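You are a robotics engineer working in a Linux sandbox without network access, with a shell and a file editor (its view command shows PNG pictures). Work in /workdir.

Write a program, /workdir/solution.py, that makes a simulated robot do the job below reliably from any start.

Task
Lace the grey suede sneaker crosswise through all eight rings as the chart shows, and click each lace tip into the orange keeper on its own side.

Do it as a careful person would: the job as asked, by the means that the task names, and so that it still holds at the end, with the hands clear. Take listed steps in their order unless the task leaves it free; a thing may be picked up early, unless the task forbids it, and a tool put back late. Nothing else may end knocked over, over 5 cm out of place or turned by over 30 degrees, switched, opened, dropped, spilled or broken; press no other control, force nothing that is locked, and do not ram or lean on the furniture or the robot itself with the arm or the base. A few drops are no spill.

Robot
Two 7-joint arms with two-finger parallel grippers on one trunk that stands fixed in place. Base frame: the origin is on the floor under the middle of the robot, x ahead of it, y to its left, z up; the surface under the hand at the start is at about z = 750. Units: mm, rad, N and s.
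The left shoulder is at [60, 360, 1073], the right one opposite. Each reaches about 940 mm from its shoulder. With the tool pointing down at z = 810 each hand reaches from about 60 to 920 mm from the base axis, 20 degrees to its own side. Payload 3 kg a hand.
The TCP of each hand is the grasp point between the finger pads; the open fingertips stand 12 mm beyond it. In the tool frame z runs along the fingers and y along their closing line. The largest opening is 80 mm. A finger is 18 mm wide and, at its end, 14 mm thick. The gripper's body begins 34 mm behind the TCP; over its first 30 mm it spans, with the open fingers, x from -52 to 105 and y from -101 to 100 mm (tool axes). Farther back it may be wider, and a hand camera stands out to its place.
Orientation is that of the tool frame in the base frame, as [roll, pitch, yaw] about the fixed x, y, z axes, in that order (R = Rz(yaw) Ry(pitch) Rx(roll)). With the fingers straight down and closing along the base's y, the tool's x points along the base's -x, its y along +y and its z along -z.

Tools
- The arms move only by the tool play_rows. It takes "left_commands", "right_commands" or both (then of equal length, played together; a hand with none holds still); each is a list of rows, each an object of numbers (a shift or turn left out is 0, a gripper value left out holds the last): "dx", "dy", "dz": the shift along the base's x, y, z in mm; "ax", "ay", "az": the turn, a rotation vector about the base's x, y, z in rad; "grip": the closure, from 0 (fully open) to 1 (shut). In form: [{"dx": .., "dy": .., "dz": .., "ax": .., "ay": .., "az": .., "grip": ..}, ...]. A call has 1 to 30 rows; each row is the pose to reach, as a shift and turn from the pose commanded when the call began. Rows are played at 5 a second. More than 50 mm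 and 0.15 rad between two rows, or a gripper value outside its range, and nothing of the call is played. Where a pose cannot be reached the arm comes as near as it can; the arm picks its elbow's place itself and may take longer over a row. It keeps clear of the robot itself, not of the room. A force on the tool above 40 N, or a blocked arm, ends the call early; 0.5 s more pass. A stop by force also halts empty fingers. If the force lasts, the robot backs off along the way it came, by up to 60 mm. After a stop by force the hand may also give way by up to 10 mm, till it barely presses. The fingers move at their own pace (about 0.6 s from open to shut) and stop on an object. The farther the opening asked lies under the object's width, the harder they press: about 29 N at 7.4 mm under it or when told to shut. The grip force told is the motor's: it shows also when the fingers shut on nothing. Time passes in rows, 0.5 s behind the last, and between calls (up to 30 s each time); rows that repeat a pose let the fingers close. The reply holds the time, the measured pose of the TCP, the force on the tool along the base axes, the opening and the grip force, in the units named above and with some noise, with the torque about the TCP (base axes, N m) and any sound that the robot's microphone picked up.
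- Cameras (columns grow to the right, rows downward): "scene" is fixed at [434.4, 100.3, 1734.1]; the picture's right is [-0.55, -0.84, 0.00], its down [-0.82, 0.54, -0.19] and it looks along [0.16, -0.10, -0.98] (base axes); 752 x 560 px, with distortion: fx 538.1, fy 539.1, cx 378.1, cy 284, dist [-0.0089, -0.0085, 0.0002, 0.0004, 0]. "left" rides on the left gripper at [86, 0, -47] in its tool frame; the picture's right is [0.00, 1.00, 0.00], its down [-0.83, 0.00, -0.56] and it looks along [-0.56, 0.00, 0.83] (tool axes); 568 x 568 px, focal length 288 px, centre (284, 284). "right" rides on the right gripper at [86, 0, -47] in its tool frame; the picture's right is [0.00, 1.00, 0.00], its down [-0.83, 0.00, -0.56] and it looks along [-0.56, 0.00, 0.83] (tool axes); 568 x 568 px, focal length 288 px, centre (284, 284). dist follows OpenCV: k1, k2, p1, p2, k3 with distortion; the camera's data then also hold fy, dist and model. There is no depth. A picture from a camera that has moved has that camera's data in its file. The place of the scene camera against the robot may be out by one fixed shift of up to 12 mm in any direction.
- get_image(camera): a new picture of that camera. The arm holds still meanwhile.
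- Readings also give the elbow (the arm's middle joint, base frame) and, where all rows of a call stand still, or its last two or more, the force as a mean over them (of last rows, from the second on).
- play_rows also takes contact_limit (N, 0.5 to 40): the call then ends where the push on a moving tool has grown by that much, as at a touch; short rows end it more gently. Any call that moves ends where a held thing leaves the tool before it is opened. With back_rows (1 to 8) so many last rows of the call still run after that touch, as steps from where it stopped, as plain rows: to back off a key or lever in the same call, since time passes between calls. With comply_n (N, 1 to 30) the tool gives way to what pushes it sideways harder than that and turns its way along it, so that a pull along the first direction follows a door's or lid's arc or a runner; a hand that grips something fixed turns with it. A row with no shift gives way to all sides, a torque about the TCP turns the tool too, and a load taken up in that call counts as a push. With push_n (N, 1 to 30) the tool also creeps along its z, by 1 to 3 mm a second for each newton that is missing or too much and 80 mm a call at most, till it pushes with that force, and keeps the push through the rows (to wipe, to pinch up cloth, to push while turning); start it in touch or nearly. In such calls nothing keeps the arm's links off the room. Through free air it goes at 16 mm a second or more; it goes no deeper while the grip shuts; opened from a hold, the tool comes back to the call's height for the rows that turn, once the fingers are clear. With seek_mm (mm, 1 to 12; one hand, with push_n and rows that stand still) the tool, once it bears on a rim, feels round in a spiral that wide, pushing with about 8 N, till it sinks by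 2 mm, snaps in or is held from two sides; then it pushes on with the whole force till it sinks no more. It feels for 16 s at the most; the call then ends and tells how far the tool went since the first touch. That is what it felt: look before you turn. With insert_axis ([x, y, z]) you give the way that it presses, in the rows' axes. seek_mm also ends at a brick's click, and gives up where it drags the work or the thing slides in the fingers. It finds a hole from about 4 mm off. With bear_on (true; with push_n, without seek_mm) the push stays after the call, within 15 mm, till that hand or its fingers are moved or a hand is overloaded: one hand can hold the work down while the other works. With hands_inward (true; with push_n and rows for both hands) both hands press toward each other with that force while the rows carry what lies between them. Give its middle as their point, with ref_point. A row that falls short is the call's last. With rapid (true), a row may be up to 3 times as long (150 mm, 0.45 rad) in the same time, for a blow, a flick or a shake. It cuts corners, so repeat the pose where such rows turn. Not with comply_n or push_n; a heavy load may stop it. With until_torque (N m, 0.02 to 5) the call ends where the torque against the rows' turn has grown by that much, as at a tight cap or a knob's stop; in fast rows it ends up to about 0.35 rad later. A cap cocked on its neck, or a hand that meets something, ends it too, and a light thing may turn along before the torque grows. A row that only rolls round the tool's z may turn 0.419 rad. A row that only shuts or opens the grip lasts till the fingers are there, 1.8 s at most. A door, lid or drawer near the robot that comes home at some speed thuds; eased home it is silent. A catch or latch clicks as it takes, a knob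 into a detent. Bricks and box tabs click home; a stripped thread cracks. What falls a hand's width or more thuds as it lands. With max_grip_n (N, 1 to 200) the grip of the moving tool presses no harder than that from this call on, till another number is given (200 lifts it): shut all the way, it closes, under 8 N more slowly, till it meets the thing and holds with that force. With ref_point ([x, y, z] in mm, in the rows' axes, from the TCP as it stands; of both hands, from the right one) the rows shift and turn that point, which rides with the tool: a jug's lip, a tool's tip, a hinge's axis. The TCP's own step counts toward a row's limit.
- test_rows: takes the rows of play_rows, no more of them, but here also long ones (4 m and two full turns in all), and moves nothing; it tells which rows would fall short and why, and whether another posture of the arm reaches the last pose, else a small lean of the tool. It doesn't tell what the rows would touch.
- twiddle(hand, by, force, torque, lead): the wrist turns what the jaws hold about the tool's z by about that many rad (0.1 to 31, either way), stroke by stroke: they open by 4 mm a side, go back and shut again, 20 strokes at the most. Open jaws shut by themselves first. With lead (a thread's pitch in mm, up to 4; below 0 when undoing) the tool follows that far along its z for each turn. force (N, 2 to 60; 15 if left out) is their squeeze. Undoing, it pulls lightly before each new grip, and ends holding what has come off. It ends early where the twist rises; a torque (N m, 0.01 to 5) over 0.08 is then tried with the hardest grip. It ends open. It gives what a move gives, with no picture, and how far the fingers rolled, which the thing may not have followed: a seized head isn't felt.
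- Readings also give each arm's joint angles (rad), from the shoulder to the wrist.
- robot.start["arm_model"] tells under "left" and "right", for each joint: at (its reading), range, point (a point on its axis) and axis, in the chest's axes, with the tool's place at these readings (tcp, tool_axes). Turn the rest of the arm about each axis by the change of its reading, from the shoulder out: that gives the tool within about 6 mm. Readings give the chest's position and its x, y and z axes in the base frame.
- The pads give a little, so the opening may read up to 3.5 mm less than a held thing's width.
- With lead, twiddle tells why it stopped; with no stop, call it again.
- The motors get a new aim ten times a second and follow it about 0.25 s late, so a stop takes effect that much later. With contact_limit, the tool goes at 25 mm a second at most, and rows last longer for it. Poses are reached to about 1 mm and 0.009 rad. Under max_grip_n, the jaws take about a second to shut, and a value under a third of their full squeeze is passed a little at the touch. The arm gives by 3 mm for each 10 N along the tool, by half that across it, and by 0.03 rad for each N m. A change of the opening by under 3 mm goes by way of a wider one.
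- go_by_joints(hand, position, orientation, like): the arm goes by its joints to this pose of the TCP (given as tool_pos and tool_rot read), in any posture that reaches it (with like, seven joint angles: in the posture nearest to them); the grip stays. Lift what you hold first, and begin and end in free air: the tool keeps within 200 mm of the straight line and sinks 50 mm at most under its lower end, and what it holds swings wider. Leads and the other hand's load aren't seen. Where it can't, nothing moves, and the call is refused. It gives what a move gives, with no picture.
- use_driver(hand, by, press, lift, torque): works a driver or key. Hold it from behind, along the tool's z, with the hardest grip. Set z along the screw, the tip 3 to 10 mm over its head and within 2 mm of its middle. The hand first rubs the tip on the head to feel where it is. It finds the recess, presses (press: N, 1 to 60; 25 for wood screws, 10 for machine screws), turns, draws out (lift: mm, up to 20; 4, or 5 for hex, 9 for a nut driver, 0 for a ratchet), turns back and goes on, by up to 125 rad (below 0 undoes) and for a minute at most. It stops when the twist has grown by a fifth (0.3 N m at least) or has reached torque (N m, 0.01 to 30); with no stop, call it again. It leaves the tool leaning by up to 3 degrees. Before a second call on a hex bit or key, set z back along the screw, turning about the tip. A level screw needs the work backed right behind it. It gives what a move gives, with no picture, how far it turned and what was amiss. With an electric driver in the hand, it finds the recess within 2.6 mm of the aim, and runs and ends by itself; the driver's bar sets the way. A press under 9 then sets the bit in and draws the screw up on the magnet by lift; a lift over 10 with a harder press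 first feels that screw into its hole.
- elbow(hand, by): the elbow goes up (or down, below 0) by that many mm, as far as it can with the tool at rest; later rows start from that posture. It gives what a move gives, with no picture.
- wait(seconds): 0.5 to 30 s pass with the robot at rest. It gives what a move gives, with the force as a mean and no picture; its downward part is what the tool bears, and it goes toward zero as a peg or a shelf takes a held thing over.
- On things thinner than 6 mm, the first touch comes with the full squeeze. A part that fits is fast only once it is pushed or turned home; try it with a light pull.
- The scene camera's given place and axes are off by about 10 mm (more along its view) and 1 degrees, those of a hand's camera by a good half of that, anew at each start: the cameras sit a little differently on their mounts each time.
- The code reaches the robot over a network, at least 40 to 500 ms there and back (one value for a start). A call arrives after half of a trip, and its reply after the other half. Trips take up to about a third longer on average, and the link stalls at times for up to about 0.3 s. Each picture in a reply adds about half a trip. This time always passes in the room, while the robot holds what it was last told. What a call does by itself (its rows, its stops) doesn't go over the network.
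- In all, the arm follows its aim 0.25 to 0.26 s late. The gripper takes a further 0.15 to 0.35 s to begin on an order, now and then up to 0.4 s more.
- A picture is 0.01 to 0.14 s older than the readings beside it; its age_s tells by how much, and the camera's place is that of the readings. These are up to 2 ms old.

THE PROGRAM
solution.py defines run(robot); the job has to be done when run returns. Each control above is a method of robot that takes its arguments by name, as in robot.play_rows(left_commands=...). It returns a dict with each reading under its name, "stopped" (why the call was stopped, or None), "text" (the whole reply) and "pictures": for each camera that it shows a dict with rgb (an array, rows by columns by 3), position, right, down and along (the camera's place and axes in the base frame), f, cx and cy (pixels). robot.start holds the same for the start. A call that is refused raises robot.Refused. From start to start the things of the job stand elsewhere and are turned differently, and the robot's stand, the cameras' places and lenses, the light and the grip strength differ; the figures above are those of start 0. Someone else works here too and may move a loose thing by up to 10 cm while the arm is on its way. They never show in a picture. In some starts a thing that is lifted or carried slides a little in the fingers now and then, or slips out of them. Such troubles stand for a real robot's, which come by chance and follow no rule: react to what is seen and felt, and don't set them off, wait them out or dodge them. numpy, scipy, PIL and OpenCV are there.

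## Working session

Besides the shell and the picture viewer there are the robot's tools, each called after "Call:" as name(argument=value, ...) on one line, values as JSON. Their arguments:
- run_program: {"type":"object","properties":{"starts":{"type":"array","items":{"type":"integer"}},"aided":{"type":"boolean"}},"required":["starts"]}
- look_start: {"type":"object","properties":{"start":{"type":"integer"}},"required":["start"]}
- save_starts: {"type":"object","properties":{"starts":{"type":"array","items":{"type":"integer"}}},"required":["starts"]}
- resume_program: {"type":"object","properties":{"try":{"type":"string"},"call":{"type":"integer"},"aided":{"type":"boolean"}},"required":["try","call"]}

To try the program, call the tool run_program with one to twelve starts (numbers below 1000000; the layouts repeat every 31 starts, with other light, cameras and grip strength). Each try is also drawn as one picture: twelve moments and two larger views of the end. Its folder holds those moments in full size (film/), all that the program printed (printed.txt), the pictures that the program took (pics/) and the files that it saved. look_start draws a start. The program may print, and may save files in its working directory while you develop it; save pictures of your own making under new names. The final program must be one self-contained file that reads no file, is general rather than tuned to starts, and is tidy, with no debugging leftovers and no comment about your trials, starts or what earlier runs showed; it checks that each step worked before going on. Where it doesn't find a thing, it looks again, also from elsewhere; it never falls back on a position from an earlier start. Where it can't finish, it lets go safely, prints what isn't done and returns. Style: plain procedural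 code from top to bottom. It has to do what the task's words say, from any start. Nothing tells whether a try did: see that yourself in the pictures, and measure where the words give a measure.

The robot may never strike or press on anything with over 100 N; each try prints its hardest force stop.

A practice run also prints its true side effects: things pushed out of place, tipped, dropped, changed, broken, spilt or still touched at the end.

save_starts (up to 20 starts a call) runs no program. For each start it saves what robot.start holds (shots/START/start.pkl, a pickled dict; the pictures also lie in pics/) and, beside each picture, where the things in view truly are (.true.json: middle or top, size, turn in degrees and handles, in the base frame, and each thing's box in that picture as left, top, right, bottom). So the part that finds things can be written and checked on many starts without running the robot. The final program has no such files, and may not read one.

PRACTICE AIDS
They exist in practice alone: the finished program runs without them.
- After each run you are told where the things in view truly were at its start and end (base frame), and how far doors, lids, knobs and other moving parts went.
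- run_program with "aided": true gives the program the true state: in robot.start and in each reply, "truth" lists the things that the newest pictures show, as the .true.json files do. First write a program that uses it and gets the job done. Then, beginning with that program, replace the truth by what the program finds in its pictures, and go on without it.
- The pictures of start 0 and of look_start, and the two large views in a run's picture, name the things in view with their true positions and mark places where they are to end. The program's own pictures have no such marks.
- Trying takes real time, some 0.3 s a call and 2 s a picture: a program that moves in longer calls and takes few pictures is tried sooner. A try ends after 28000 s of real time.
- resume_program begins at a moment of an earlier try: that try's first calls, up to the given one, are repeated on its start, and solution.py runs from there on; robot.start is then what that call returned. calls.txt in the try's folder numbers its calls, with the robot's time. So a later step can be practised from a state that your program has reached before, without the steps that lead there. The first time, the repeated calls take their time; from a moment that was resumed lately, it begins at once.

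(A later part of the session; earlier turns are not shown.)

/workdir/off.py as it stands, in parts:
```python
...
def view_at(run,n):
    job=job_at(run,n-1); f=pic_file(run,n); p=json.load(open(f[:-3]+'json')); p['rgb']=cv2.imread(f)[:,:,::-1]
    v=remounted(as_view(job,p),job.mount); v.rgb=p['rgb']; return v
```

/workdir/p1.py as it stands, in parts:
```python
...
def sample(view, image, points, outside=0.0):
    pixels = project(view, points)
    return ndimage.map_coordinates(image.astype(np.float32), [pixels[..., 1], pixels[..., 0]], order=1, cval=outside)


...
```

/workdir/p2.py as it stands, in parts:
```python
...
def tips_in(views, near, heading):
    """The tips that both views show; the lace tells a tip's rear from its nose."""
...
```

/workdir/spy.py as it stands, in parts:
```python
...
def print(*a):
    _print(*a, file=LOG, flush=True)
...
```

```bash
cd /workdir; sed -n 270,520p p2.py
```

```text
    side = np.sign(ring[1])
    axes = hand_axes(about(UP, -20 * side * (job.hand == "right")) @ (side * LEFT))
    place = np.array([-75.0, side * (70 + 0.6 * distance), 200 + 0.25 * distance])
    hop(job, brought_in_reach(job, place, axes), axes)
    view = look(job)
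    along, across = np.arange(-340, 161, 2), side * np.arange(0, 421, 2)
    free = sample(view, table_mask(view), grid(along, across, (2,))).reshape(len(along), len(across)) > 0.5
    room = 2 * ndimage.distance_transform_edt(np.pad(free, 1))[1:-1, 1:-1]

    def lack_of_room(point, needed):
        return max(needed - room[int((point[0] + 340) / 2), int(abs(point[1]) / 2)], 0) ** 2 / 10

    choices = []
    for away, bearing, bend in grid(range(90, int(max(distance, 200)) + 1, 10), range(-54, 31, 6), range(-30, 31, 15)):
        rear = ring * [1, 1, 0] + away * about(UP, -side * bearing) @ (side * LEFT) + TIP_RADIUS * UP
        heading = about(UP, -side * (bearing + bend)) @ (side * LEFT)
        tip = make_tip(rear + TIP_LENGTH * heading, heading)
        cost = lack_of_room(tip.rear, 34) + lack_of_room(tip.nose, 24)
        choices.append((cost + (abs(away - distance) / 30) ** 1.5 + abs(bearing) / 25 + (bend / 20) ** 2, tip))
    for _, tip in sorted(choices, key=lambda choice: choice[0]):
        axes = hand_axes(-tip.axis if backward else tip.axis)
        poses = [(tip.nose + 10 * UP, axes), (tip.rear + 10 * UP, axes), rear_grasp_pose(tip, upright)]
        if all(in_reach(job, p + 10 * level(p - shoulder(job)), a) and body_is_clear(p, a, margin=12) for p, a in poses):
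            return tip
    raise Trouble("there is no free place on the table")


def lay_down(job, end, spot, run_in=0.0):
    """Carry the held tip to a spot on the table, trailing the lace straight behind it, and let go."""
    axes = hand_axes(spot.axis * np.sign(job.held.axis[0] + 0.05))
    position, _ = holding(job, spot.nose, axes)
    position[2] = max(FINGER_END, job.held.nose[2] + TIP_RADIUS, job.held.rear[2] + TIP_RADIUS) + 1.0
    run_in = np.clip(abs(position[1]) - 125, 0, run_in) + 6
    low = position + 12 * UP - run_in * spot.axis
    over = np.r_[(low - 15 * spot.axis)[:2], min(pose(job)[0][2] - 10, job.travel_height)]
    travel(job, (brought_in_reach(job, over, axes), axes), (low, axes), (position + 8 * UP - 3 * spot.axis, axes), step=12)
    travel(job, (position, axes), step=3, contact_limit=4, may_stop=True)
    release(job, end, 14)
    travel(job, (position + 30 * UP, axes), step=15)


def shift_tip(job, end, upright):
    """Take a tip from wherever it lies to a free spot on its side of the shoe."""
    position, axes, opening = plan_any_grasp(job, end.tip)
    spot = free_spot(job, row_point(end.rings, end.side), 170, upright, backward=axes[:, 0] @ end.tip.axis < 0)
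    grip_tip(job, end.tip, position, axes, opening, short=6)
    travel(job, (brought_in_reach(job, np.r_[position[:2], job.travel_height + 10], axes), axes), step=5, contact_limit=5)
    lay_down(job, end, spot, run_in=70)


# ---------------------------------------------------------------- lacing

def free_length(end):
    return END_LENGTH - ROW_LENGTH * end.rings


def count_ring(end, change):
    end.rings, end.side, end.entered = end.rings + change, -end.side, False
    end.snug = False


def draw_out(job, end, upright):
    """Take the nose that sticks out of a ring, draw the tip through its middle and lay it on the table."""
    tip, side = end.tip, -end.side
    ring = row_point(end.rings + 1, side)
    spot = free_spot(job, ring, 105, upright)
    axes = hand_axes(level(tip.axis) + np.clip(tip.axis[2], -0.3, 0.1) * UP, 0.25 * HEEL - UP)
    out = (tip.nose[1] - ring[1]) / tip.axis[1]
    from_nose = min(5.0, out - PAD_HALF - 3.5 - 24 * abs(axes[1, 1]))
    grip_tip(job, tip, tip.nose - from_nose * tip.axis - 7 * axes[:, 2], axes, 13, short=4.5)
    way = unit(side * LEFT + 0.22 * HEEL + 0.08 * UP)
    axes = hand_axes(way, 0.25 * HEEL - UP) @ hand_axes(job.held.axis, UP).T
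    out += 2
    for aside, above in ((0.8, 0.5), (3, 2), (-2, 2), (1, -2.5), (0.8, 0.5)):
        centre = ring + aside * HEEL + above * UP
        travel(job, holding(job, centre + (out + 2) * way, axes), step=3)
        if not travel(job, holding(job, centre + (TIP_LENGTH + 28) * way, axes), step=2.5, contact_limit=2.8, may_stop=True):
            break
        out = TIP_LENGTH - 6
    count_ring(end, 1)
    lay_down(job, end, spot)


def draw_slack(job, end):
    """Lift the held tip until the lace is snug; if it comes out too long, it has missed its last ring."""
    ring = row_point(end.rings, end.side)
    position, axes = pose(job)
    foot = np.array([np.clip(position[0], -90, -40), end.side * 120.0, 0.0])

    def lifted(length, axes):
        return foot + UP * (ring[2] + np.sqrt(length ** 2 - np.sum((foot - ring)[:2] ** 2))) - axes @ job.held.rear, axes

    for lean in range(0, 75, 5):
        top_axes = about(np.cross(level(foot - shoulder(job)), UP), lean) @ axes
        if wrist_distance(job, *lifted(free_length(end) + 30, top_axes)) < WRIST_REACH - 10:
            break
    stops = [(brought_in_reach(job, np.r_[position[:2], 140.0], axes), axes)]
    for _ in range(3):
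        if not travel(job, *stops, lifted(free_length(end) - 30, top_axes), step=5, contact_limit=3.5, may_stop=True):
            if not travel(job, lifted(free_length(end) + 30, top_axes), step=2, contact_limit=2.8, may_stop=True):
                count_ring(end, -1)
            return
        position, axes = pose(job)
        if position[2] > lifted(free_length(end) - 50, top_axes)[0][2]:
            return
        stops = [(np.r_[position[:2], max(position[2] - 50, 140)], axes)]
    if position[2] < 250:
        raise Trouble("the lace is caught")


def check_hold(job, view):
    """Correct the held tip's place in the fingers by where the camera sees its two ends."""
    position, axes = pose(job)
    camera, held = axes.T @ (view.position - position), job.held

    def bearings(tip):
        """Angles, in the plane of the pads, under which the nose's outline and the rear's rim are seen."""
        dome, rim = tip.nose - TIP_RADIUS * tip.axis - camera, tip.rear - TIP_RADIUS * np.cross(tip.axis, LEFT) - camera
        return np.array([np.arctan2(dome[0], dome[2]) + TIP_RADIUS / np.linalg.norm(dome), np.arctan2(rim[0], rim[2])])

    nose_bearing, rear_bearing = bearings(held)
    angles, across = np.arange(nose_bearing + 0.12, rear_bearing - 0.08, -0.002), np.arange(-5, 5.1, 0.25)
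    points = np.array([[[camera[0] + (held.middle[2] - camera[2]) * np.tan(angle), y, held.middle[2]] for y in across] for angle in angles])
    labels, count = ndimage.label(sample(view, brass_mask(view), position + points @ axes.T) > 0.5)
    brass = labels == 1 + np.argmax(np.bincount(labels.ravel(), minlength=2)[1:])
    rows = np.flatnonzero(brass.sum(1) > 5)
    if len(rows) < len(angles) / 3 or rows[0] == 0 or rows[-1] == len(angles) - 1:
        raise Trouble("the tip has slid in the fingers")
    beside = across[np.nonzero(brass[rows[0] + 15:rows[0] + 45])[1]].mean()

    def slid(x):
        axis = about(LEFT, x[2]) @ held.axis
        return make_tip(held.rear + [x[0], 0, x[1]] + TIP_LENGTH * axis, axis)

    fit = least_squares(lambda x: np.r_[(bearings(slid(x)) - angles[rows[[0, -1]]]) / [0.003, 0.005], x / [2.5, 0.7, 3.5]], np.zeros(3))
    tip = slid(fit.x)
    print("hold", fit.x, beside, "cost %.1f" % fit.cost)
    if fit.cost > 6 or not 26 < tip.nose[0] < 40:
        raise Trouble("the tip has slid in the fingers")
    job.held = make_tip(tip.nose + beside * LEFT, tip.axis + beside / TIP_LENGTH * LEFT)


def survey_shoe(job, place, axes):
    """With a tip in hand, look down at the keeper until the frame is seen to sit on the shoe."""
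    for nudge in (0, 0, 25, -15):
        travel(job, (brought_in_reach(job, place + nudge * HEEL, axes), axes), step=15)
        if follow_shoe(job, look(job)) < 5:
            return
    raise Trouble("the keeper is not where it was")


def put_through(job, end):
    """Bring the held tip across the shoe and leave it balanced in the next ring, pushed in from the inside."""
    row, side = end.rings + 1, -end.side
    ring = row_point(row, side)
    gap = (ROWS[row - 1, 0] + ring[0]) / 2
    fingers = (0.42 if row == 4 else 0.3) * HEEL - UP
    straight = hand_axes(side * LEFT + 0.05 * HEEL - RING_DIP * UP, fingers)
    aimed = hand_axes(side * LEFT + 0.18 * HEEL - RING_DIP * UP, fingers)
    across = hand_axes(level(straight[:, 0]))
    over = np.array([gap + 1, ring[1] - side * 3.5, ring[2] + 18])
    centre = ring - (1.0 if row == 4 else 0.0) * HEEL
    travel(job, (brought_in_reach(job, np.array([gap - 10, -side * 150, 215.0]), across), across), step=20)
    for _ in range(3):
        survey_shoe(job, np.array([max(gap, -85), -side * 60, 205.0]), across)
        travel(job, holding(job, over - 60 * across[:, 0] + 12 * UP, straight), holding(job, over, straight), step=12)
        check_hold(job, look(job))
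        axis = aimed @ job.held.axis
        before = holding(job, centre - 3.8 * axis, aimed)
        travel(job, holding(job, over, straight), step=4)
        if not travel(job, holding(job, over - 17 * UP, straight), before, step=3, contact_limit=6, may_stop=True):
            settle(job, *before, point=job.held.nose)
            out = min(17.5, job.held.nose[0] - PAD_HALF - 3.5)
            travel(job, holding(job, centre + out * axis, aimed), step=2.5, contact_limit=4, may_stop=True)
            position, axes = pose(job)
            if (position + axes @ job.held.nose - centre) @ axis > 13:
                release(job, end, 9)
                end.entered = True
                return travel(job, (position - 28 * axes[:, 2], axes), step=7)
            travel(job, before, step=4)
        position, axes = pose(job)
        travel(job, (position - 30 * axes[:, 2], axes), step=6)
    raise Trouble("the tip does not go through the ring")


# ---------------------------------------------------------------- the keeper

def keeper_axes(job, side):
    """The hand lying on its side with the tip upright, reaching in from that side if the wrist allows it."""
    way = -1 if job.hand == "right" else -side
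    for turn in (62, 55, 48, 42):
        axes = hand_axes(UP, about(UP, way * turn) @ level(-shoulder(job))) @ about([0, 1, 0], -KEEPER_LEAN)
        if wrist_distance(job, KEEPER + 20 * UP, axes) < WRIST_REACH - 10:
            break
    return axes


def click_in(job, end):
    """Stand the held tip upright and press it into the hole on its side until it clicks."""
    hole, axes = hole_point(end.home), keeper_axes(job, end.home)
    ahead = level(axes[:, 2])
    downward = hand_axes(about(UP, -25 * end.home * (job.hand == "left")) @ ahead)
    travel(job, (brought_in_reach(job, np.array([-45, end.home * 120, 250.0]), downward), downward), step=20)
    survey_shoe(job, np.array([-20, 0, 235.0]) - 50 * downward[:, 0] + 15 * end.home * LEFT, downward)
    travel(job, holding(job, hole + 75 * UP - 30 * ahead, axes), holding(job, hole + 25 * UP, axes), step=12)
    sideways = np.cross(UP, ahead)
    job.heard = ""
    for offset in (0 * ahead, 2.5 * ahead, -2.5 * ahead, 2.5 * sideways, -2.5 * sideways):
        above = holding(job, hole + offset + 5 * UP, axes)
        travel(job, above, step=5)
        settle(job, *above, point=job.held.nose)
        for depth in (HOLE_DEPTH - 3, HOLE_DEPTH + 0.5, HOLE_DEPTH + 2, HOLE_DEPTH + 3.5, HOLE_DEPTH + 5, HOLE_DEPTH + 7):
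            touched = travel(job, holding(job, hole + offset - depth * UP, axes), step=1.2, contact_limit=9, may_stop=True)
            end.clicked = bool(re.search("snap|click", job.heard))
            if end.clicked or touched and depth < HOLE_DEPTH:
                break
        if end.clicked:
            job.heard, job.travel_height = "", TRAVEL_HEIGHT + 65
            release(job, end, 11)
            position, axes = pose(job)
            back = position - 45 * axes[:, 2]
            return travel(job, (back, axes), (back - 30 * ahead + 100 * UP, axes), step=8)
    position, axes = pose(job)
    travel(job, (position + 25 * UP, axes), step=4)
    raise Trouble("the tip does not click into the keeper")


def stands_in_keeper(view, side):
    """Whether metal rises from that hole and turns into white lace at the height of a tip pushed home."""
    top = TIP_LENGTH - HOLE_DEPTH
    sideways = level(np.cross(UP, hole_point(side) - view.position))
    heights = np.arange(0.0, top + 5)
    points = np.array([[hole_point(side) + height * UP + aside * sideways for aside in range(-3, 4)] for height in heights])
    red, blue = sample(view, view.red, points), sample(view, view.blue, points)
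    metal = ((blue < 0.6 * red) & (red > 25)).sum(1) >= 3
    lace = ((blue > 0.75 * red) & (blue > 0.75 * np.median(red[heights < 5]))).sum(1) >= 2
    return metal[heights < top - 9].mean() > 0.75 and lace[heights > top].mean() > 0.7


def check_keeper(job):
    """Look at the keeper from several sides, and take back the click of a tip that is not in it."""
    unseen = [side for side, end in job.ends.items() if end.clicked]
    for yaw in (0, 40, -40, 75, -75):
        if unseen:
            view = view_keeper(job, yaw, 0, 0, 140, 0, 150)
            unseen = [side for side in unseen if not stands_in_keeper(view, side)]
            print("   unseen", unseen)
    for side in unseen:
        job.ends[side].clicked = False
```

```bash
cd /workdir; cat ev.py brief.py mp.py off.py trk.py cmp.py; cat /tmp/k2.py; ls runs runs/018 runs/018/* | head -70; ls start0/pics; nproc; df -h /workdir | tail -1
```

```text
import sys,re
# events only
for run in sys.argv[1:]:
    print('==',run); n=0; out=[]
    for l in open(f'runs/{run}/log.txt'):
        l=re.sub(r'\s+',' ',l.strip()).replace('[ ','[').replace(' ]',']')
        m=re.match(r'(\d+) (\S+) (\S*)',l)
        if m:
            n=int(m[1])
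            if 'stopped in' in l and 'left the tool' not in l and not m[3].startswith('lay_down'):
                p=re.search(r'p \[(.*?)\]',l)[1].split(); out.append(f"{n}:{m[3].split('<')[0][:8]}!{'40N' if 'at 40 N (' in l else ''}({','.join(str(round(float(x))) for x in p)})")
            h=re.search(r"heard: ([^']*)",l)
            if h: out.append(f'{n}:heard {h[1]}')
        elif l.startswith('TIP'):
            m=re.match(r'TIP (\S+) rings (\d) nose \[(.*?)\]',l); p=[round(float(x)) for x in m[3].split()]
            out.append(f"{n}:{'A' if m[1]=='1' else 'B'}{m[2]}"+('r' if p[2]>60 and 34<abs(p[1])<52 else f"({p[0]},{p[1]}{','+str(p[2]) if abs(p[2]-2)>3 else ''})"))
        elif l.startswith('DRAWN'): out.append('len'+l.split()[-1])
        elif l.startswith(('Trying','While','The tip','Not done','unseen')) or 'Error' in l: out.append(f'\n  {n}: **{l[:90]}\n ')
    print(' '.join(out))
import sys,re
run=sys.argv[1]; lo=int(sys.argv[2]) if len(sys.argv)>2 else 0; hi=int(sys.argv[3]) if len(sys.argv)>3 else 9999; full=len(sys.argv)>4
n=0; truth=''
for l in open(f'runs/{run}/log.txt'):
    l=re.sub(r'\s+',' ',l.strip()).replace('[ ','[').replace(' ]',']')
    m=re.match(r'(\d+) (\S+) (.*)',l)
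    if m: n=int(m[1])
    if not lo<=n<=hi or l.startswith(('settled','File','~','^','Traceback','draw ')): continue
    if m and m[2]=='PIC':
        truth=l[l.find('['):].replace('.0','').replace(', ',' ')
        if full: print(n,'PIC',truth)
        continue
    if m:
        f=re.search(r'F \[(.*?)\]',l); F=max(abs(float(x)) for x in f[1].split())
        if not(full and 'settle<' not in l or F>2.2 or 'stopped' in l or 'heard' in l): continue
        l=re.sub(r'<lace_step|<find_tip|<grip_tip|<draw_slack| q7 \S+','',l); l=re.sub(r'stopped in row (\d+) \(\w+ hand\): (.{22}).*',r'STOP\1 \2',l)
        print(l[:150])
    elif not full and l.startswith(('HELD',)): pass
    else: print(n,re.sub(r' mid \[.*?\]','',l)[:110], truth if l.startswith('TIP') and '-t' in sys.argv else '')
import sys
from off import *
# mp.py cols scale crop run:n ...
cols=int(sys.argv[1]); sc=float(sys.argv[2]); crop=sys.argv[3]; ims=[]
for a in sys.argv[4:]:
    r,s,n=a.split(':'); run=f'runs/{r}_start{s}'
    ns=[int(l.split()[0]) for l in open(f'{run}/log.txt') if ' PIC ' in l[:10]]; n=min(ns,key=lambda k:abs(k-int(n)))
    im=cv2.imread(pic_file(run,n))
    if crop!='-': c=list(map(int,crop.split(','))); im=im[c[1]:c[3],c[0]:c[2]]
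    im=(255*(im/255.)**0.7).astype(np.uint8)
    im=cv2.resize(im,None,fx=sc,fy=sc,interpolation=cv2.INTER_CUBIC if sc>1 else cv2.INTER_AREA); cv2.putText(im,f'{s}:{n}',(4,18),0,.6,(0,255,255),2); ims.append(im)
h=max(i.shape[0] for i in ims); w=max(i.shape[1] for i in ims)
out=np.zeros((h*-(-len(ims)//cols),w*cols,3),np.uint8)
for k,i in enumerate(ims): out[k//cols*h:k//cols*h+i.shape[0],k%cols*w:k%cols*w+i.shape[1]]=i
cv2.imwrite('/tmp/m.png',out)
"""offline helpers: load the program and the pictures of a run"""
import json,glob,ast,sys,cv2,numpy as np
exec(open('/workdir/p1.py').read()+open('/workdir/p2.py').read())
np.set_printoptions(precision=1,suppress=True,linewidth=200)
def states(run):
    return {int(l.split(' ',1)[0]):ast.literal_eval(l.split(' ',1)[1].replace('np.True_','True').replace('np.False_','False')) for l in open(f'{run}/states.txt')}
def job_at(run,n):
    st=states(run); st=st[max(k for k in st if k<=n)]
    tp=lambda t: None if t is None else make_tip(np.array(t[0]),np.array(t[1]))
    job=SimpleNamespace(hand=st['hand'],held=tp(st['held']),travel_height=165.,**{k:np.array(st[k]) for k in('shoulder','origin','axes','mount')})
    job.ends={s:SimpleNamespace(**{k:(tp(v) if k=='tip' else v) for k,v in e.items()}) for s,e in st['ends'].items()}
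    return job
def pic_file(run,n):
    ns=[int(l.split()[0]) for l in open(f'{run}/log.txt') if ' PIC ' in l[:10]]
    fs=sorted(f for f in glob.glob(f'{run}/pics/*.png') if not f.split('/')[-1].startswith('000'))
    return fs[ns.index(n)]
def view_at(run,n):
    job=job_at(run,n-1); f=pic_file(run,n); p=json.load(open(f[:-3]+'json')); p['rgb']=cv2.imread(f)[:,:,::-1]
    v=remounted(as_view(job,p),job.mount); v.rgb=p['rgb']; return v
import sys,re,ast,numpy as np
# when do the tips move (truth), per run
for run in sys.argv[1:]:
    print('==',run); last=None; tags=[]
    for l in open(f'runs/{run}/log.txt'):
        m=re.match(r'(\d+) PIC (\S*) (\[.*\])',l)
        if m:
            t=ast.literal_eval(m[3])
            if len(t)==2:
                b=np.array(t[1][0])
                if last is None or np.linalg.norm(b-last)>8: print(m[1],b,'after',tags[-6:],'A',t[0][0]); last=b
            tags=[]
        else:
            m=re.match(r'(\d+) t\d+ (\S+)',l)
            if m:
                tg=m[2].split('<')[-1]
                if not tags or tags[-1]!=tg: tags.append(tg)
import sys,re,ast,numpy as np
np.set_printoptions(precision=1,suppress=True)
for run in sys.argv[1:]:
    prev=cur=None; out=[]
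    for l in open(f'runs/{run}/log.txt'):
        m=re.match(r'(\d+) PIC (\S*) (\[.*\])',l)
        if m: prev,cur,n=cur,ast.literal_eval(m[3]),m[1]
        m=re.search(r'TIP (\S+) rings (\d) nose \[(.*?)\] mid \[(.*?)\] axis \[(.*?)\] len (\S+)',l)
        if m and cur:
            mid=np.array(m[4].split(),float); ax=np.array(m[5].split(),float)
            if mid[2]>30 : continue
            k=int(np.argmin([np.linalg.norm(mid-t[0]) for t in cur])); d=mid-cur[k][0]; mv=np.linalg.norm(np.subtract(cur[k][0],prev[k][0])) if len(prev)==len(cur) else -1
            if abs(d).max()>1.6 or abs(ax[2])>4 or mv>1.5 or cur[k][1]!=90: out.append(f"{n}:r{m[2]} d{d} z{cur[k][0][2]:.0f} az{ax[2]:.0f} tilt{cur[k][1]} mv{mv:.0f} L{m[6]}")
    print(run[4:],' | '.join(re.sub(r' +',' ',o) for o in out))
import sys; sys.path.insert(0,'/workdir')
import os; os.chdir('/workdir')
import pickle,kin,dev
import off
from off import *
def mkjob(s):
    st=pickle.load(open(f'shots/{s}/start.pkl','rb')); o,B,a=dev.truth(s)
    robot=SimpleNamespace(start=st)
    origin=o+B@[42.5,0,0]; origin[2]=750
    left,right=(np.linalg.norm((shoulder_place(robot,h)-origin)[:2]) for h in('left','right'))
    hand='left' if left<max(815,right) else 'right'
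    return SimpleNamespace(robot=robot,hand=hand,shoulder=shoulder_place(robot,hand),origin=origin,axes=B,reading=dict(st),travel_height=165.,left=left,right=right)
def setpose(job,p,R):
    job.reading[job.hand+'_tool_pos']=job.origin+job.axes@p; job.reading[job.hand+'_tool_rot']=Rotation.from_matrix(job.axes@R).as_euler('xyz')
def go(job,q,*stops):
    m=job.robot.start['arm_model'][job.hand]; worst=0
    for p,R in plan_path(job,stops,35):
        q,e=kin.ik(m,job.origin+job.axes@p,job.axes@R,q); worst=max(worst,e)
    setpose(job,*stops[-1]); return q,worst
if __name__=='__main__':
  for s in range(31):
    line=''
    for lean in (15,6):
        off.KEEPER_LEAN=lean
        for side in (-1,1):
            job=mkjob(s); m=job.robot.start['arm_model'][job.hand]; q=np.array(m['at'])
            axes=off.keeper_axes(job,side); ahead=level(axes[:,2])
            downward=hand_axes(about(UP,-25*side*(job.hand=='left'))@ahead)
            q,e0=go(job,q,(brought_in_reach(job,np.array([-45,side*120,250.]),downward),downward))
            P=hole_point(side)+16*UP-10*ahead
            q,e=go(job,q,(P+75*UP-30*ahead,axes),(P,axes))
            pts=kin.fk(m,q)[3]
            line+=' | az%4.0f e%3.0f w%4.0f q6 %.2f'%(np.degrees(np.arctan2(ahead[1],ahead[0])),max(e,e0),pts[5][2]-750,q[5])
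    print('%2d %s L%.0f R%.0f'%(s,job.hand[0],job.left,job.right),line)
  print(np.array(m['range']).round(2).tolist())
runs:
002_start1
004_start0
005_start0
006_start0
006_start1
006_start14
006_start28
007_start14
008_start0
008_start12
008_start13
008_start16
008_start17
008_start21
008_start22
008_start25
008_start28
008_start30
008_start7
008_start9
009_start0
009_start21
009_start25
009_start7
010_start0
010_start21
010_start25
010_start7
011_start0
011_start21
011_start25
011_start7
012_start0
012_start21
012_start7
012_start9
013_start7
014_start7
015_start9
016_start0
016_start12
016_start17
016_start21
016_start25
016_start3
016_start7
016_start9
017_start12
017_start3
017_start7
018_start0
018_start12
018_start17
018_start21
018_start25
018_start3
018_start7
018_start9
000_left.json
000_left.png
000_right.json
000_right.png
000_scene.json
000_scene.png
2
/dev/vda        252G  2.1G   80G   3% /ls: cannot access 'runs/018': No such file or directory
ls: cannot access 'runs/018/*': No such file or directory
```

```bash
cd /workdir; ls runs/018_start0 runs/018_start0/film; python3 ev.py 018_start0 018_start12 018_start21; cat runs/018_start0/printed.txt
```

```text
runs/018_start0:
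calls.txt
film
film.png
log.txt
pics
printed.txt
solution.py
states.txt

runs/018_start0/film:
00_0s.png
01_38s.png
02_78s.png
03_118s.png
04_171s.png
05_242s.png
06_306s.png
07_422s.png
08_586s.png
09_728s.png
10_855s.png
11_979s.png
== 018_start0
58:A0(-158,135) 79:A0r 
  82: **Trying again: the arm does not reach its pose.
  91:A0r 109:A1(-100,-200) 113:grip_tip!(-107,-169,13) 135:A1r 152:A2(-74,155) 
  160: **Trying again: the fingers missed the tip.
  169:A2(-74,142) 180:draw_sla!(-78,121,547) len456 196:A2r 214:A3(-22,-152) 239:A3r 257:A4(-60,151) 271:draw_sla!(-53,122,406) len306 280:B0(-157,-135) 301:B0r 321:B1(-158,156) 339:B1(-204,206) 362:B1r 380:B2(-76,-155,7) 401:B2(-71,-180) 411:draw_sla!(-68,-121,545) len454 427:B2r 446:B3(-65,151) 449:grip_tip!(-55,120,13) 469:B3r 486:B4(-45,-198) 499:draw_sla!(-41,-124,436) len332 
  550: **Trying again: the tip does not click into the keeper.
  
  557: **The tip could not be laid down: the tip slipped out of the fingers.
 
== 018_start12
58:A0(-157,135) 79:A0r 87:grip_tip!(-102,-45,84) 99:A1(-100,-203) 124:A1r 141:A2(-116,149) 153:draw_sla!(-96,119,555) len464 166:put_thro!(-60,-10,117) 182:A2r 199:A3(-22,-153) 224:A3r 242:A4(-110,150) 255:draw_sla!(-92,118,417) len321 264:B0(-157,-135) 267:grip_tip!(-124,-135,12) 290:B0r 
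  293: **Trying again: the arm does not reach its pose.
  302:B0r 311:draw_out!(-98,53,90) 313:draw_out!(-94,64,93) 315:draw_out!(-100,56,94) 325:B1(-181,137,6) 342:B1(-236,177) 368:B1r 377:draw_out!(-70,-62,100) 387:B2(-72,-154) 390:grip_tip!(-71,-122,18) 
  390: **Trying again: something is in the way of the fingers.
  399:B2(-73,-154) 402:grip_tip!(-74,-120,12) 409:draw_sla!(-77,-125,554) len463 424:B2r 441:B3(-134,146,6) 446:grip_tip!(-132,140,12) 458:B3(-191,188) 483:B3r 511:B4(-64,-201,-2) 522:draw_sla!(-68,-123,424) len319 532:click_in!(0,-30,154) 533:click_in!(0,-31,154) 534:click_in!(0,-31,154) 535:click_in!(0,-31,154) 536:click_in!(1,-32,154) 540:click_in!(-1,-27,154) 541:click_in!(-2,-28,154) 542:click_in!(-2,-27,154) 543:click_in!(-2,-28,154) 544:click_in!(-3,-28,153) 548:click_in!(0,-33,154) 549:click_in!(-1,-34,154) 550:click_in!(0,-33,154) 551:click_in!(0,-34,153) 552:click_in!(0,-34,153) 556:click_in!(-2,-32,153) 557:click_in!(-3,-31,153) 558:click_in!(-3,-31,153) 559:click_in!(-3,-31,153) 560:click_in!(-3,-32,153) 567:click_in!(2,-31,153) 568:click_in!(2,-31,153) 571:click_in!(2,-32,144) 
  572: **Trying again: the tip does not click into the keeper.
 
== 018_start21
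58:A0(-158,135) 78:A0r 96:A1(-101,-203,8) 114:A1(-145,-228,6) 133:A1(-108,-245) 156:A1r 173:A2(-77,154) 183:draw_sla!(-77,124,545) len455 201:A2r 219:A3(-105,-202) 244:A3r 262:A4(-24,159) 273:draw_sla!(-42,124,406) len304 282:B0(-158,-135) 306:B0r 310:grip_tip!(-101,46,89) 322:B1(-113,160) 348:B1r 366:B2(-75,-161) 
  373: **Trying again: the fingers missed the tip.
  382:B2(-67,-149) 387:grip_tip!(-66,-131,17) 
  389: **Trying again: the fingers missed the tip.
  398:B2(-60,-143) 408:draw_sla!(-64,-120,545) len455 423:B2r 428:grip_tip!(-49,45,107) 440:B3(-36,168) 470:B3r 491:B4(-85,-151) 496:grip_tip!(-82,-148,12) 508:B4(-102,-207) 519:draw_sla!(-93,-125,380) len286 532:click_in!(-5,-22,146) 551:click_in!(-8,-24,146) 552:click_in!(-8,-24,146) 560:click_in!(-7,-21,138) 571:click_in!(-4,-24,146) 
  572: **Trying again: the tip does not click into the keeper.
 
[(4, False), (4, False)]
calls 563 cpu 7
```

View /workdir/start0/pics/000_scene.png

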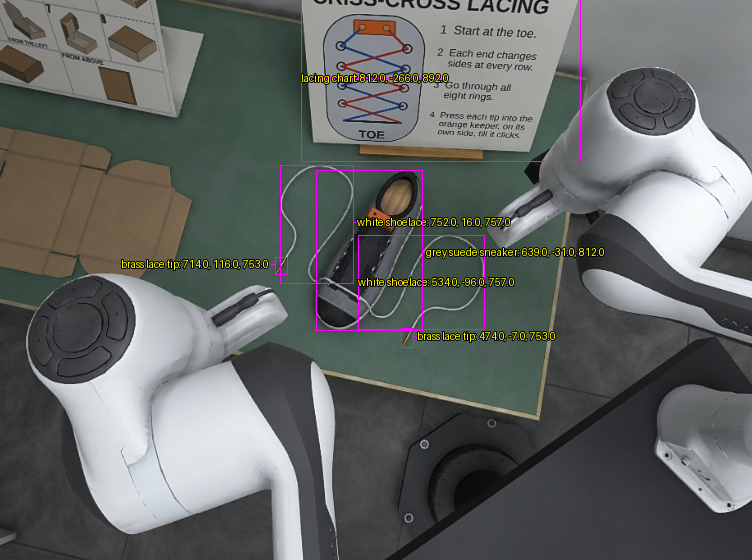

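```bash
cd /workdir; python3 -c "
import cv2
im=cv2.imread('start0/pics/000_scene.png')[0:160,300:560]
cv2.imwrite('/tmp/m.png',cv2.resize(im,None,fx=3.5,fy=3.5,interpolation=cv2.INTER_CUBIC))"
```

```text
(no output)
```

View /tmp/m.png

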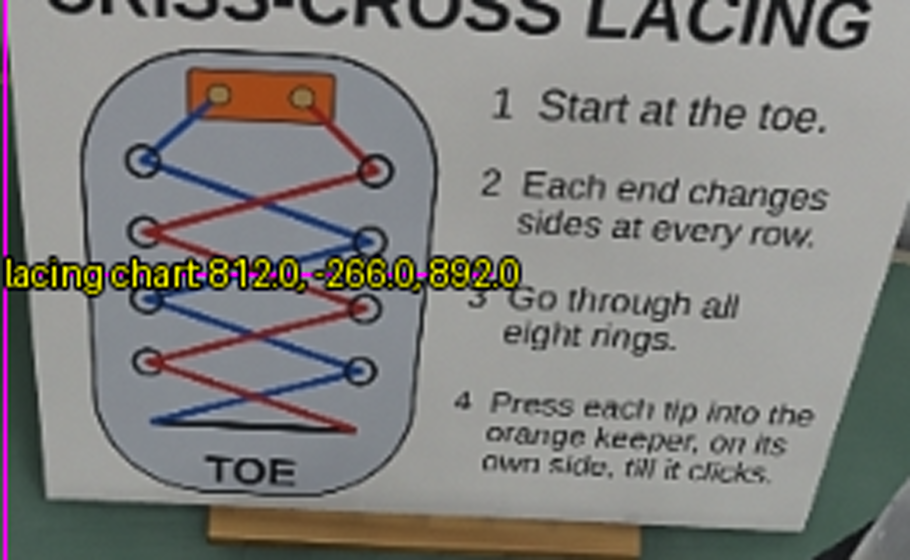

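View /workdir/runs/018_start12/film.png

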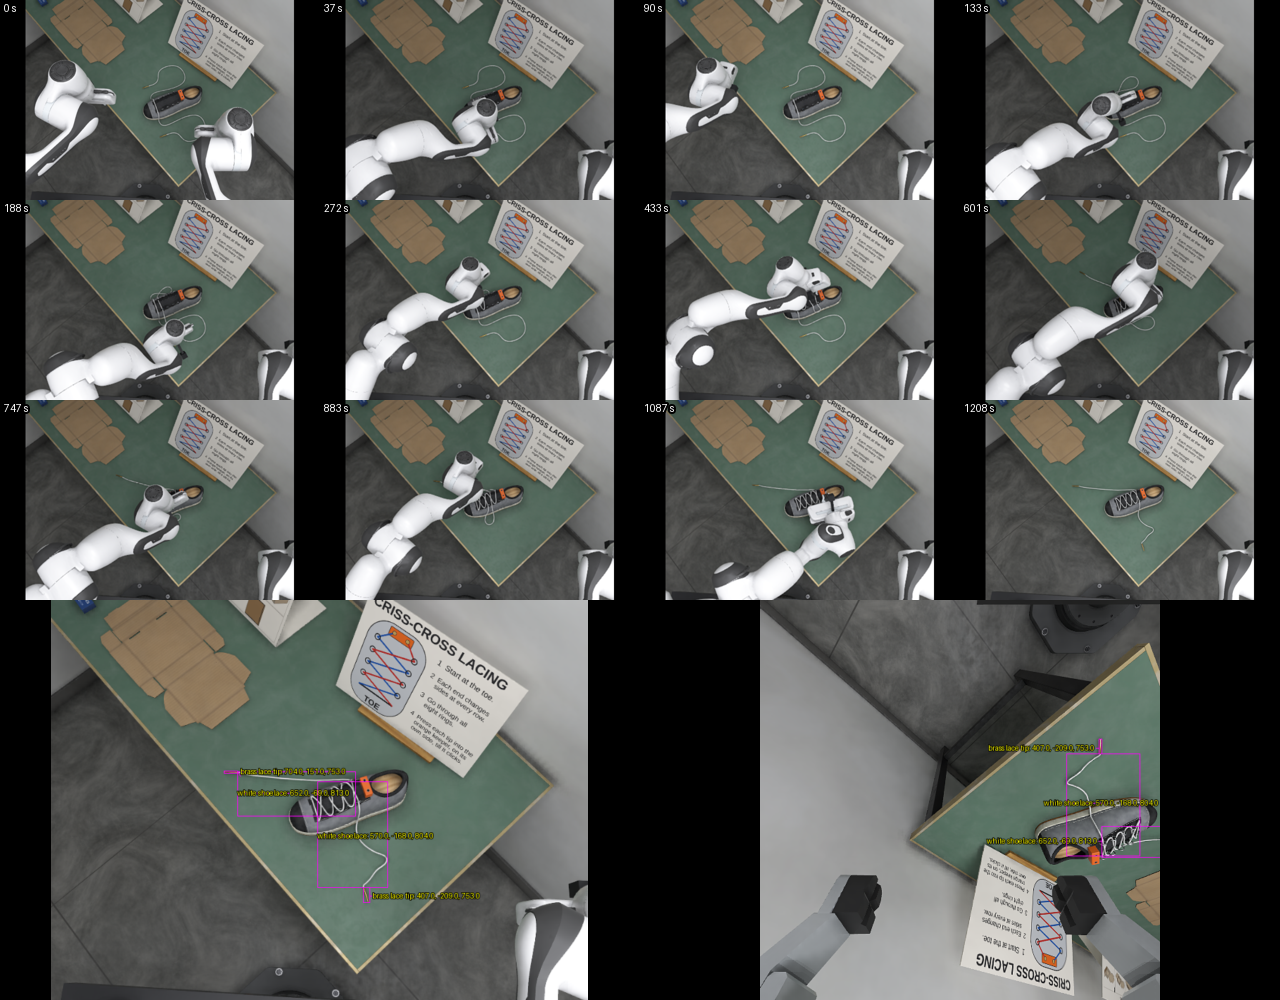

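```bash
cd /workdir; cp p1.py old/p1_18.py; cp p2.py old/p2_18.py; cp p3.py old/p3_18.py; cat /tmp/k3.py | head -40; cat > /tmp/y.py <<'E'
import sys; sys.path.insert(0,'/workdir')
import os; os.chdir('/workdir')
from off import *
import re
def yellow(views,points):
    return np.mean([np.median(sample(v,(v.red-v.blue)/(v.red+5),points)) for v in views])
for run in sorted(glob.glob('runs/01[78]_*')):
    L=[l for l in open(run+'/log.txt') if ' PIC tips_near' in l[:22]]
    out=[]
    for a,b in zip(L[::2],L[1::2]):
        na,nb=int(a.split()[0]),int(b.split()[0])
        vs=[view_at(run,na),view_at(run,nb)]
        tr=ast.literal_eval(b[b.find('['):]) if '[' in b else []
        c=(vs[0].position+vs[1].position)/2
        near=c+vs[0].axes[:,2]*(c[2]-2 if c[2]<150 else 95)/abs(vs[0].axes[2,2])
        for t in tips_in(vs,near,np.zeros(3)):
            true=any(np.linalg.norm(t.middle-x[0])<14 for x in tr)
            own=yellow(vs,t.nose-np.outer(np.linspace(3,t.length-3,8),t.axis))
            ys=[yellow(vs,t.nose+np.outer([4,6,8,10],t.axis)),yellow(vs,t.nose-np.outer(t.length+np.array([4,6,8,10]),t.axis))]
            out.append((true,own,max(ys)/own,t.length,nb))
    T=np.array([o[1:4] for o in out if o[0]])
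    print(run[5:],len(T),'own %.2f-%.2f ratio max %.2f len min %.0f'%(T[:,0].min(),T[:,0].max(),T[:,1].max(),T[:,2].min()),' F:',['%d: %.2f %.2f %.0f'%(o[4],*o[1:4]) for o in out if not o[0]][:6])
E
python3 /tmp/y.py
```

```text
exec(open('/tmp/k2.py').read().split("if __name__")[0])
def kpose(side,az,lean,depth=12):
    axes=hand_axes(UP,about(UP,az)@HEEL)@about([0,1,0],-lean)
    tip=make_tip(np.array([36.,0,2.5]),HEEL); off.KEEPER_LEAN=lean
    p,R=off.rear_grasp_pose(tip,True); nose=R.T@(tip.nose-p)
    return hole_point(side)-depth*UP-axes@nose,axes
for lean in (8,12,15):
    out=[]
    for az in range(-40,121,10):
        p,R=kpose(-1,az,lean); pts=p+BODY@R.T
        near=np.max([shoe_height(pts+s) for s in grid((-3,0,3),(-3,0,3),(0,))],axis=0)
        out.append(round((pts[:,2]-near).min()))
    print(lean,dict(zip(range(-40,121,10),out)),p.round())
turns=range(-130,131,10)
print(' '*16,' '.join('%4d'%t for t in turns))
for s,hand in [(s,None) for s in (0,12,17,19,21,27,30,7,8,13,25)]:
    job0=mkjob(s); rad=np.degrees(np.arctan2(*(-shoulder(job0))[1::-1])); line=''
    for t in turns:
        job=mkjob(s); m=job.robot.start['arm_model'][job.hand]; q=np.array(m['at'])
        side=-1 if rad+t>0 else 1
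        P,axes=kpose(side,rad+t,12); ahead=level(axes[:,2])
        best=99
        for tw in (0,-25,25,-50,50):
            job=mkjob(s); q=np.array(m['at'])
            downward=hand_axes(about(UP,tw)@ahead); pl=brought_in_reach(job,np.array([-45,side*120,250.]),downward)
            if lean_and_yaw(job,pl,downward)[2]<20: continue
            q,e0=go(job,q,(pl,downward))
            q,e=go(job,q,(P+85*UP-30*ahead,axes),(P,axes))
            if max(e,e0)<2: best=tw; break
        line+=' %4s'%('-' if best==99 else best)
    print('%2d %s rad %3.0f    '%(s,job.hand[0],rad),line)Traceback (most recent call last):
  File "/tmp/y.py", line 22, in <module>
    print(run[5:],len(T),'own %.2f-%.2f ratio max %.2f len min %.0f'%(T[:,0].min(),T[:,0].max(),T[:,1].max(),T[:,2].min()),' F:',['%d: %.2f %.2f %.0f'%(o[4],*o[1:4]) for o in out if not o[0]][:6])
                                                                      ~^^^^^
IndexError: too many indices for array: array is 1-dimensional, but 2 were indexed
```

```bash
cd /workdir; sed -i 's/^    print(run\[5:\]/    if len(T): print(run[5:]/' /tmp/y.py; python3 /tmp/y.py; python3 /tmp/k3.py
```

```text
018_start0 29 own 0.38-0.56 ratio max -0.01 len min 32  F: ['109: 0.32 0.98 31', '152: 0.52 0.13 39', '169: 0.52 0.25 30', '339: 0.54 0.00 33', '446: 0.33 0.68 30']
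018_start12 28 own 0.39-0.55 ratio max 0.09 len min 32  F: ['141: 0.36 -0.02 19', '224: 0.59 -0.18 21']
018_start17 14 own 0.40-0.58 ratio max 0.05 len min 35  F: ['85: 0.40 0.38 15', '178: 0.31 0.80 30', '209: 0.31 0.78 30', '237: 0.31 0.80 30']
018_start21 30 own 0.40-0.54 ratio max 0.03 len min 32  F: ['47: 0.31 0.93 33', '173: 0.55 0.12 27', '366: 0.53 0.25 19', '382: 0.54 0.72 27', '382: 0.55 0.47 37', '398: 0.54 0.97 31']
018_start25 16 own 0.42-0.55 ratio max 0.08 len min 34  F: ['23: 0.30 0.08 18', '228: 0.62 0.05 24']
018_start3 15 own 0.39-0.54 ratio max 0.23 len min 33  F: ['113: 0.30 0.88 16', '148: 0.29 0.85 15']
018_start7 18 own 0.39-0.56 ratio max 0.04 len min 34  F: ['152: 0.29 0.86 31', '152: 0.01 2.61 29']
018_start9 11 own 0.39-0.56 ratio max 0.08 len min 35  F: []
8 {-40: -10, -30: -10, -20: -10, -10: 5, 0: -1, 10: -1, 20: -1, 30: -1, 40: 15, 50: 22, 60: 22, 70: 30, 80: 60, 90: 98, 100: 98, 110: 30, 120: 14} [  6. -23. 143.]
12 {-40: -5, -30: -5, -20: -5, -10: 11, 0: 3, 10: 3, 20: 3, 30: 3, 40: 23, 50: 25, 60: 34, 70: 34, 80: 65, 90: 103, 100: 102, 110: 38, 120: 18} [  6. -24. 144.]
15 {-40: -1, -30: -1, -20: -1, -10: 16, 0: 7, 10: 7, 20: 7, 30: 7, 40: 28, 50: 28, 60: 36, 70: 46, 80: 69, 90: 107, 100: 98, 110: 43, 120: 21} [  6. -24. 145.]
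                 -130 -120 -110 -100  -90  -80  -70  -60  -50  -40  -30  -20  -10    0   10   20   30   40   50   60   70   80   90  100  110  120  130
 0 l rad  27         -    -    -    -    0    0    0    0  -25    -   25    -    -    -    0    0    0    0    0    0    0    0    0    -    -    -    -
12 l rad  24         -    -    -    -    -    0    0    0  -25    -    -    -    -    -    0    0    0    0    0    0    0    0    -    -    -    -    -
17 l rad -19         -    -    -    -    0    0    0    0  -25    -   25    -    -    -    -    0    0    0    0    0    0    0    -    -    -    -    -
19 l rad  38         -    -    -    0    0    0    0    0  -25    -    -    -    -    -    0    0    0    0    0    0    0    0    0    0    -    -    -
21 l rad  -6         -    -    -    -    -    0    0    0  -25    -    -  -50    -    -    0    0    0    0    0    0    0    0    -    -    -    -    -
27 l rad  -7         -    -    -    0    0    0    0    0  -25    -   25    -    -    -    0    0    0    0    0    0    0    0    0    0    -    -    -
30 l rad  21         -    -    -    -    0    0    0    0  -25    -   25    -    -    -    0    0    0    0    0    0    0    0    0    -    -    -    -
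 7 r rad  51         -    0    0    0    0    0    0    0    0    0    0    0    -    -    -    -    -    -    -   25    0    0    0    0    0    0    -
 8 r rad  55         -    -    0    0    0    0    0    0    0    0    0    0    -    -    -    -    -    -    -   25    0    0    0    0    0    0    -
13 r rad  73         -    0    0    0    0    0    0    0    0    0    0    0    -    -    -    -    -  -25    -   25   25    0    0    0    0    0    0
25 r rad  76         -    -    0    0    0    0    0    0    0    0    0    0    -    -    -    -    -    -    -   25   25    0    0    0    0    -    -
```

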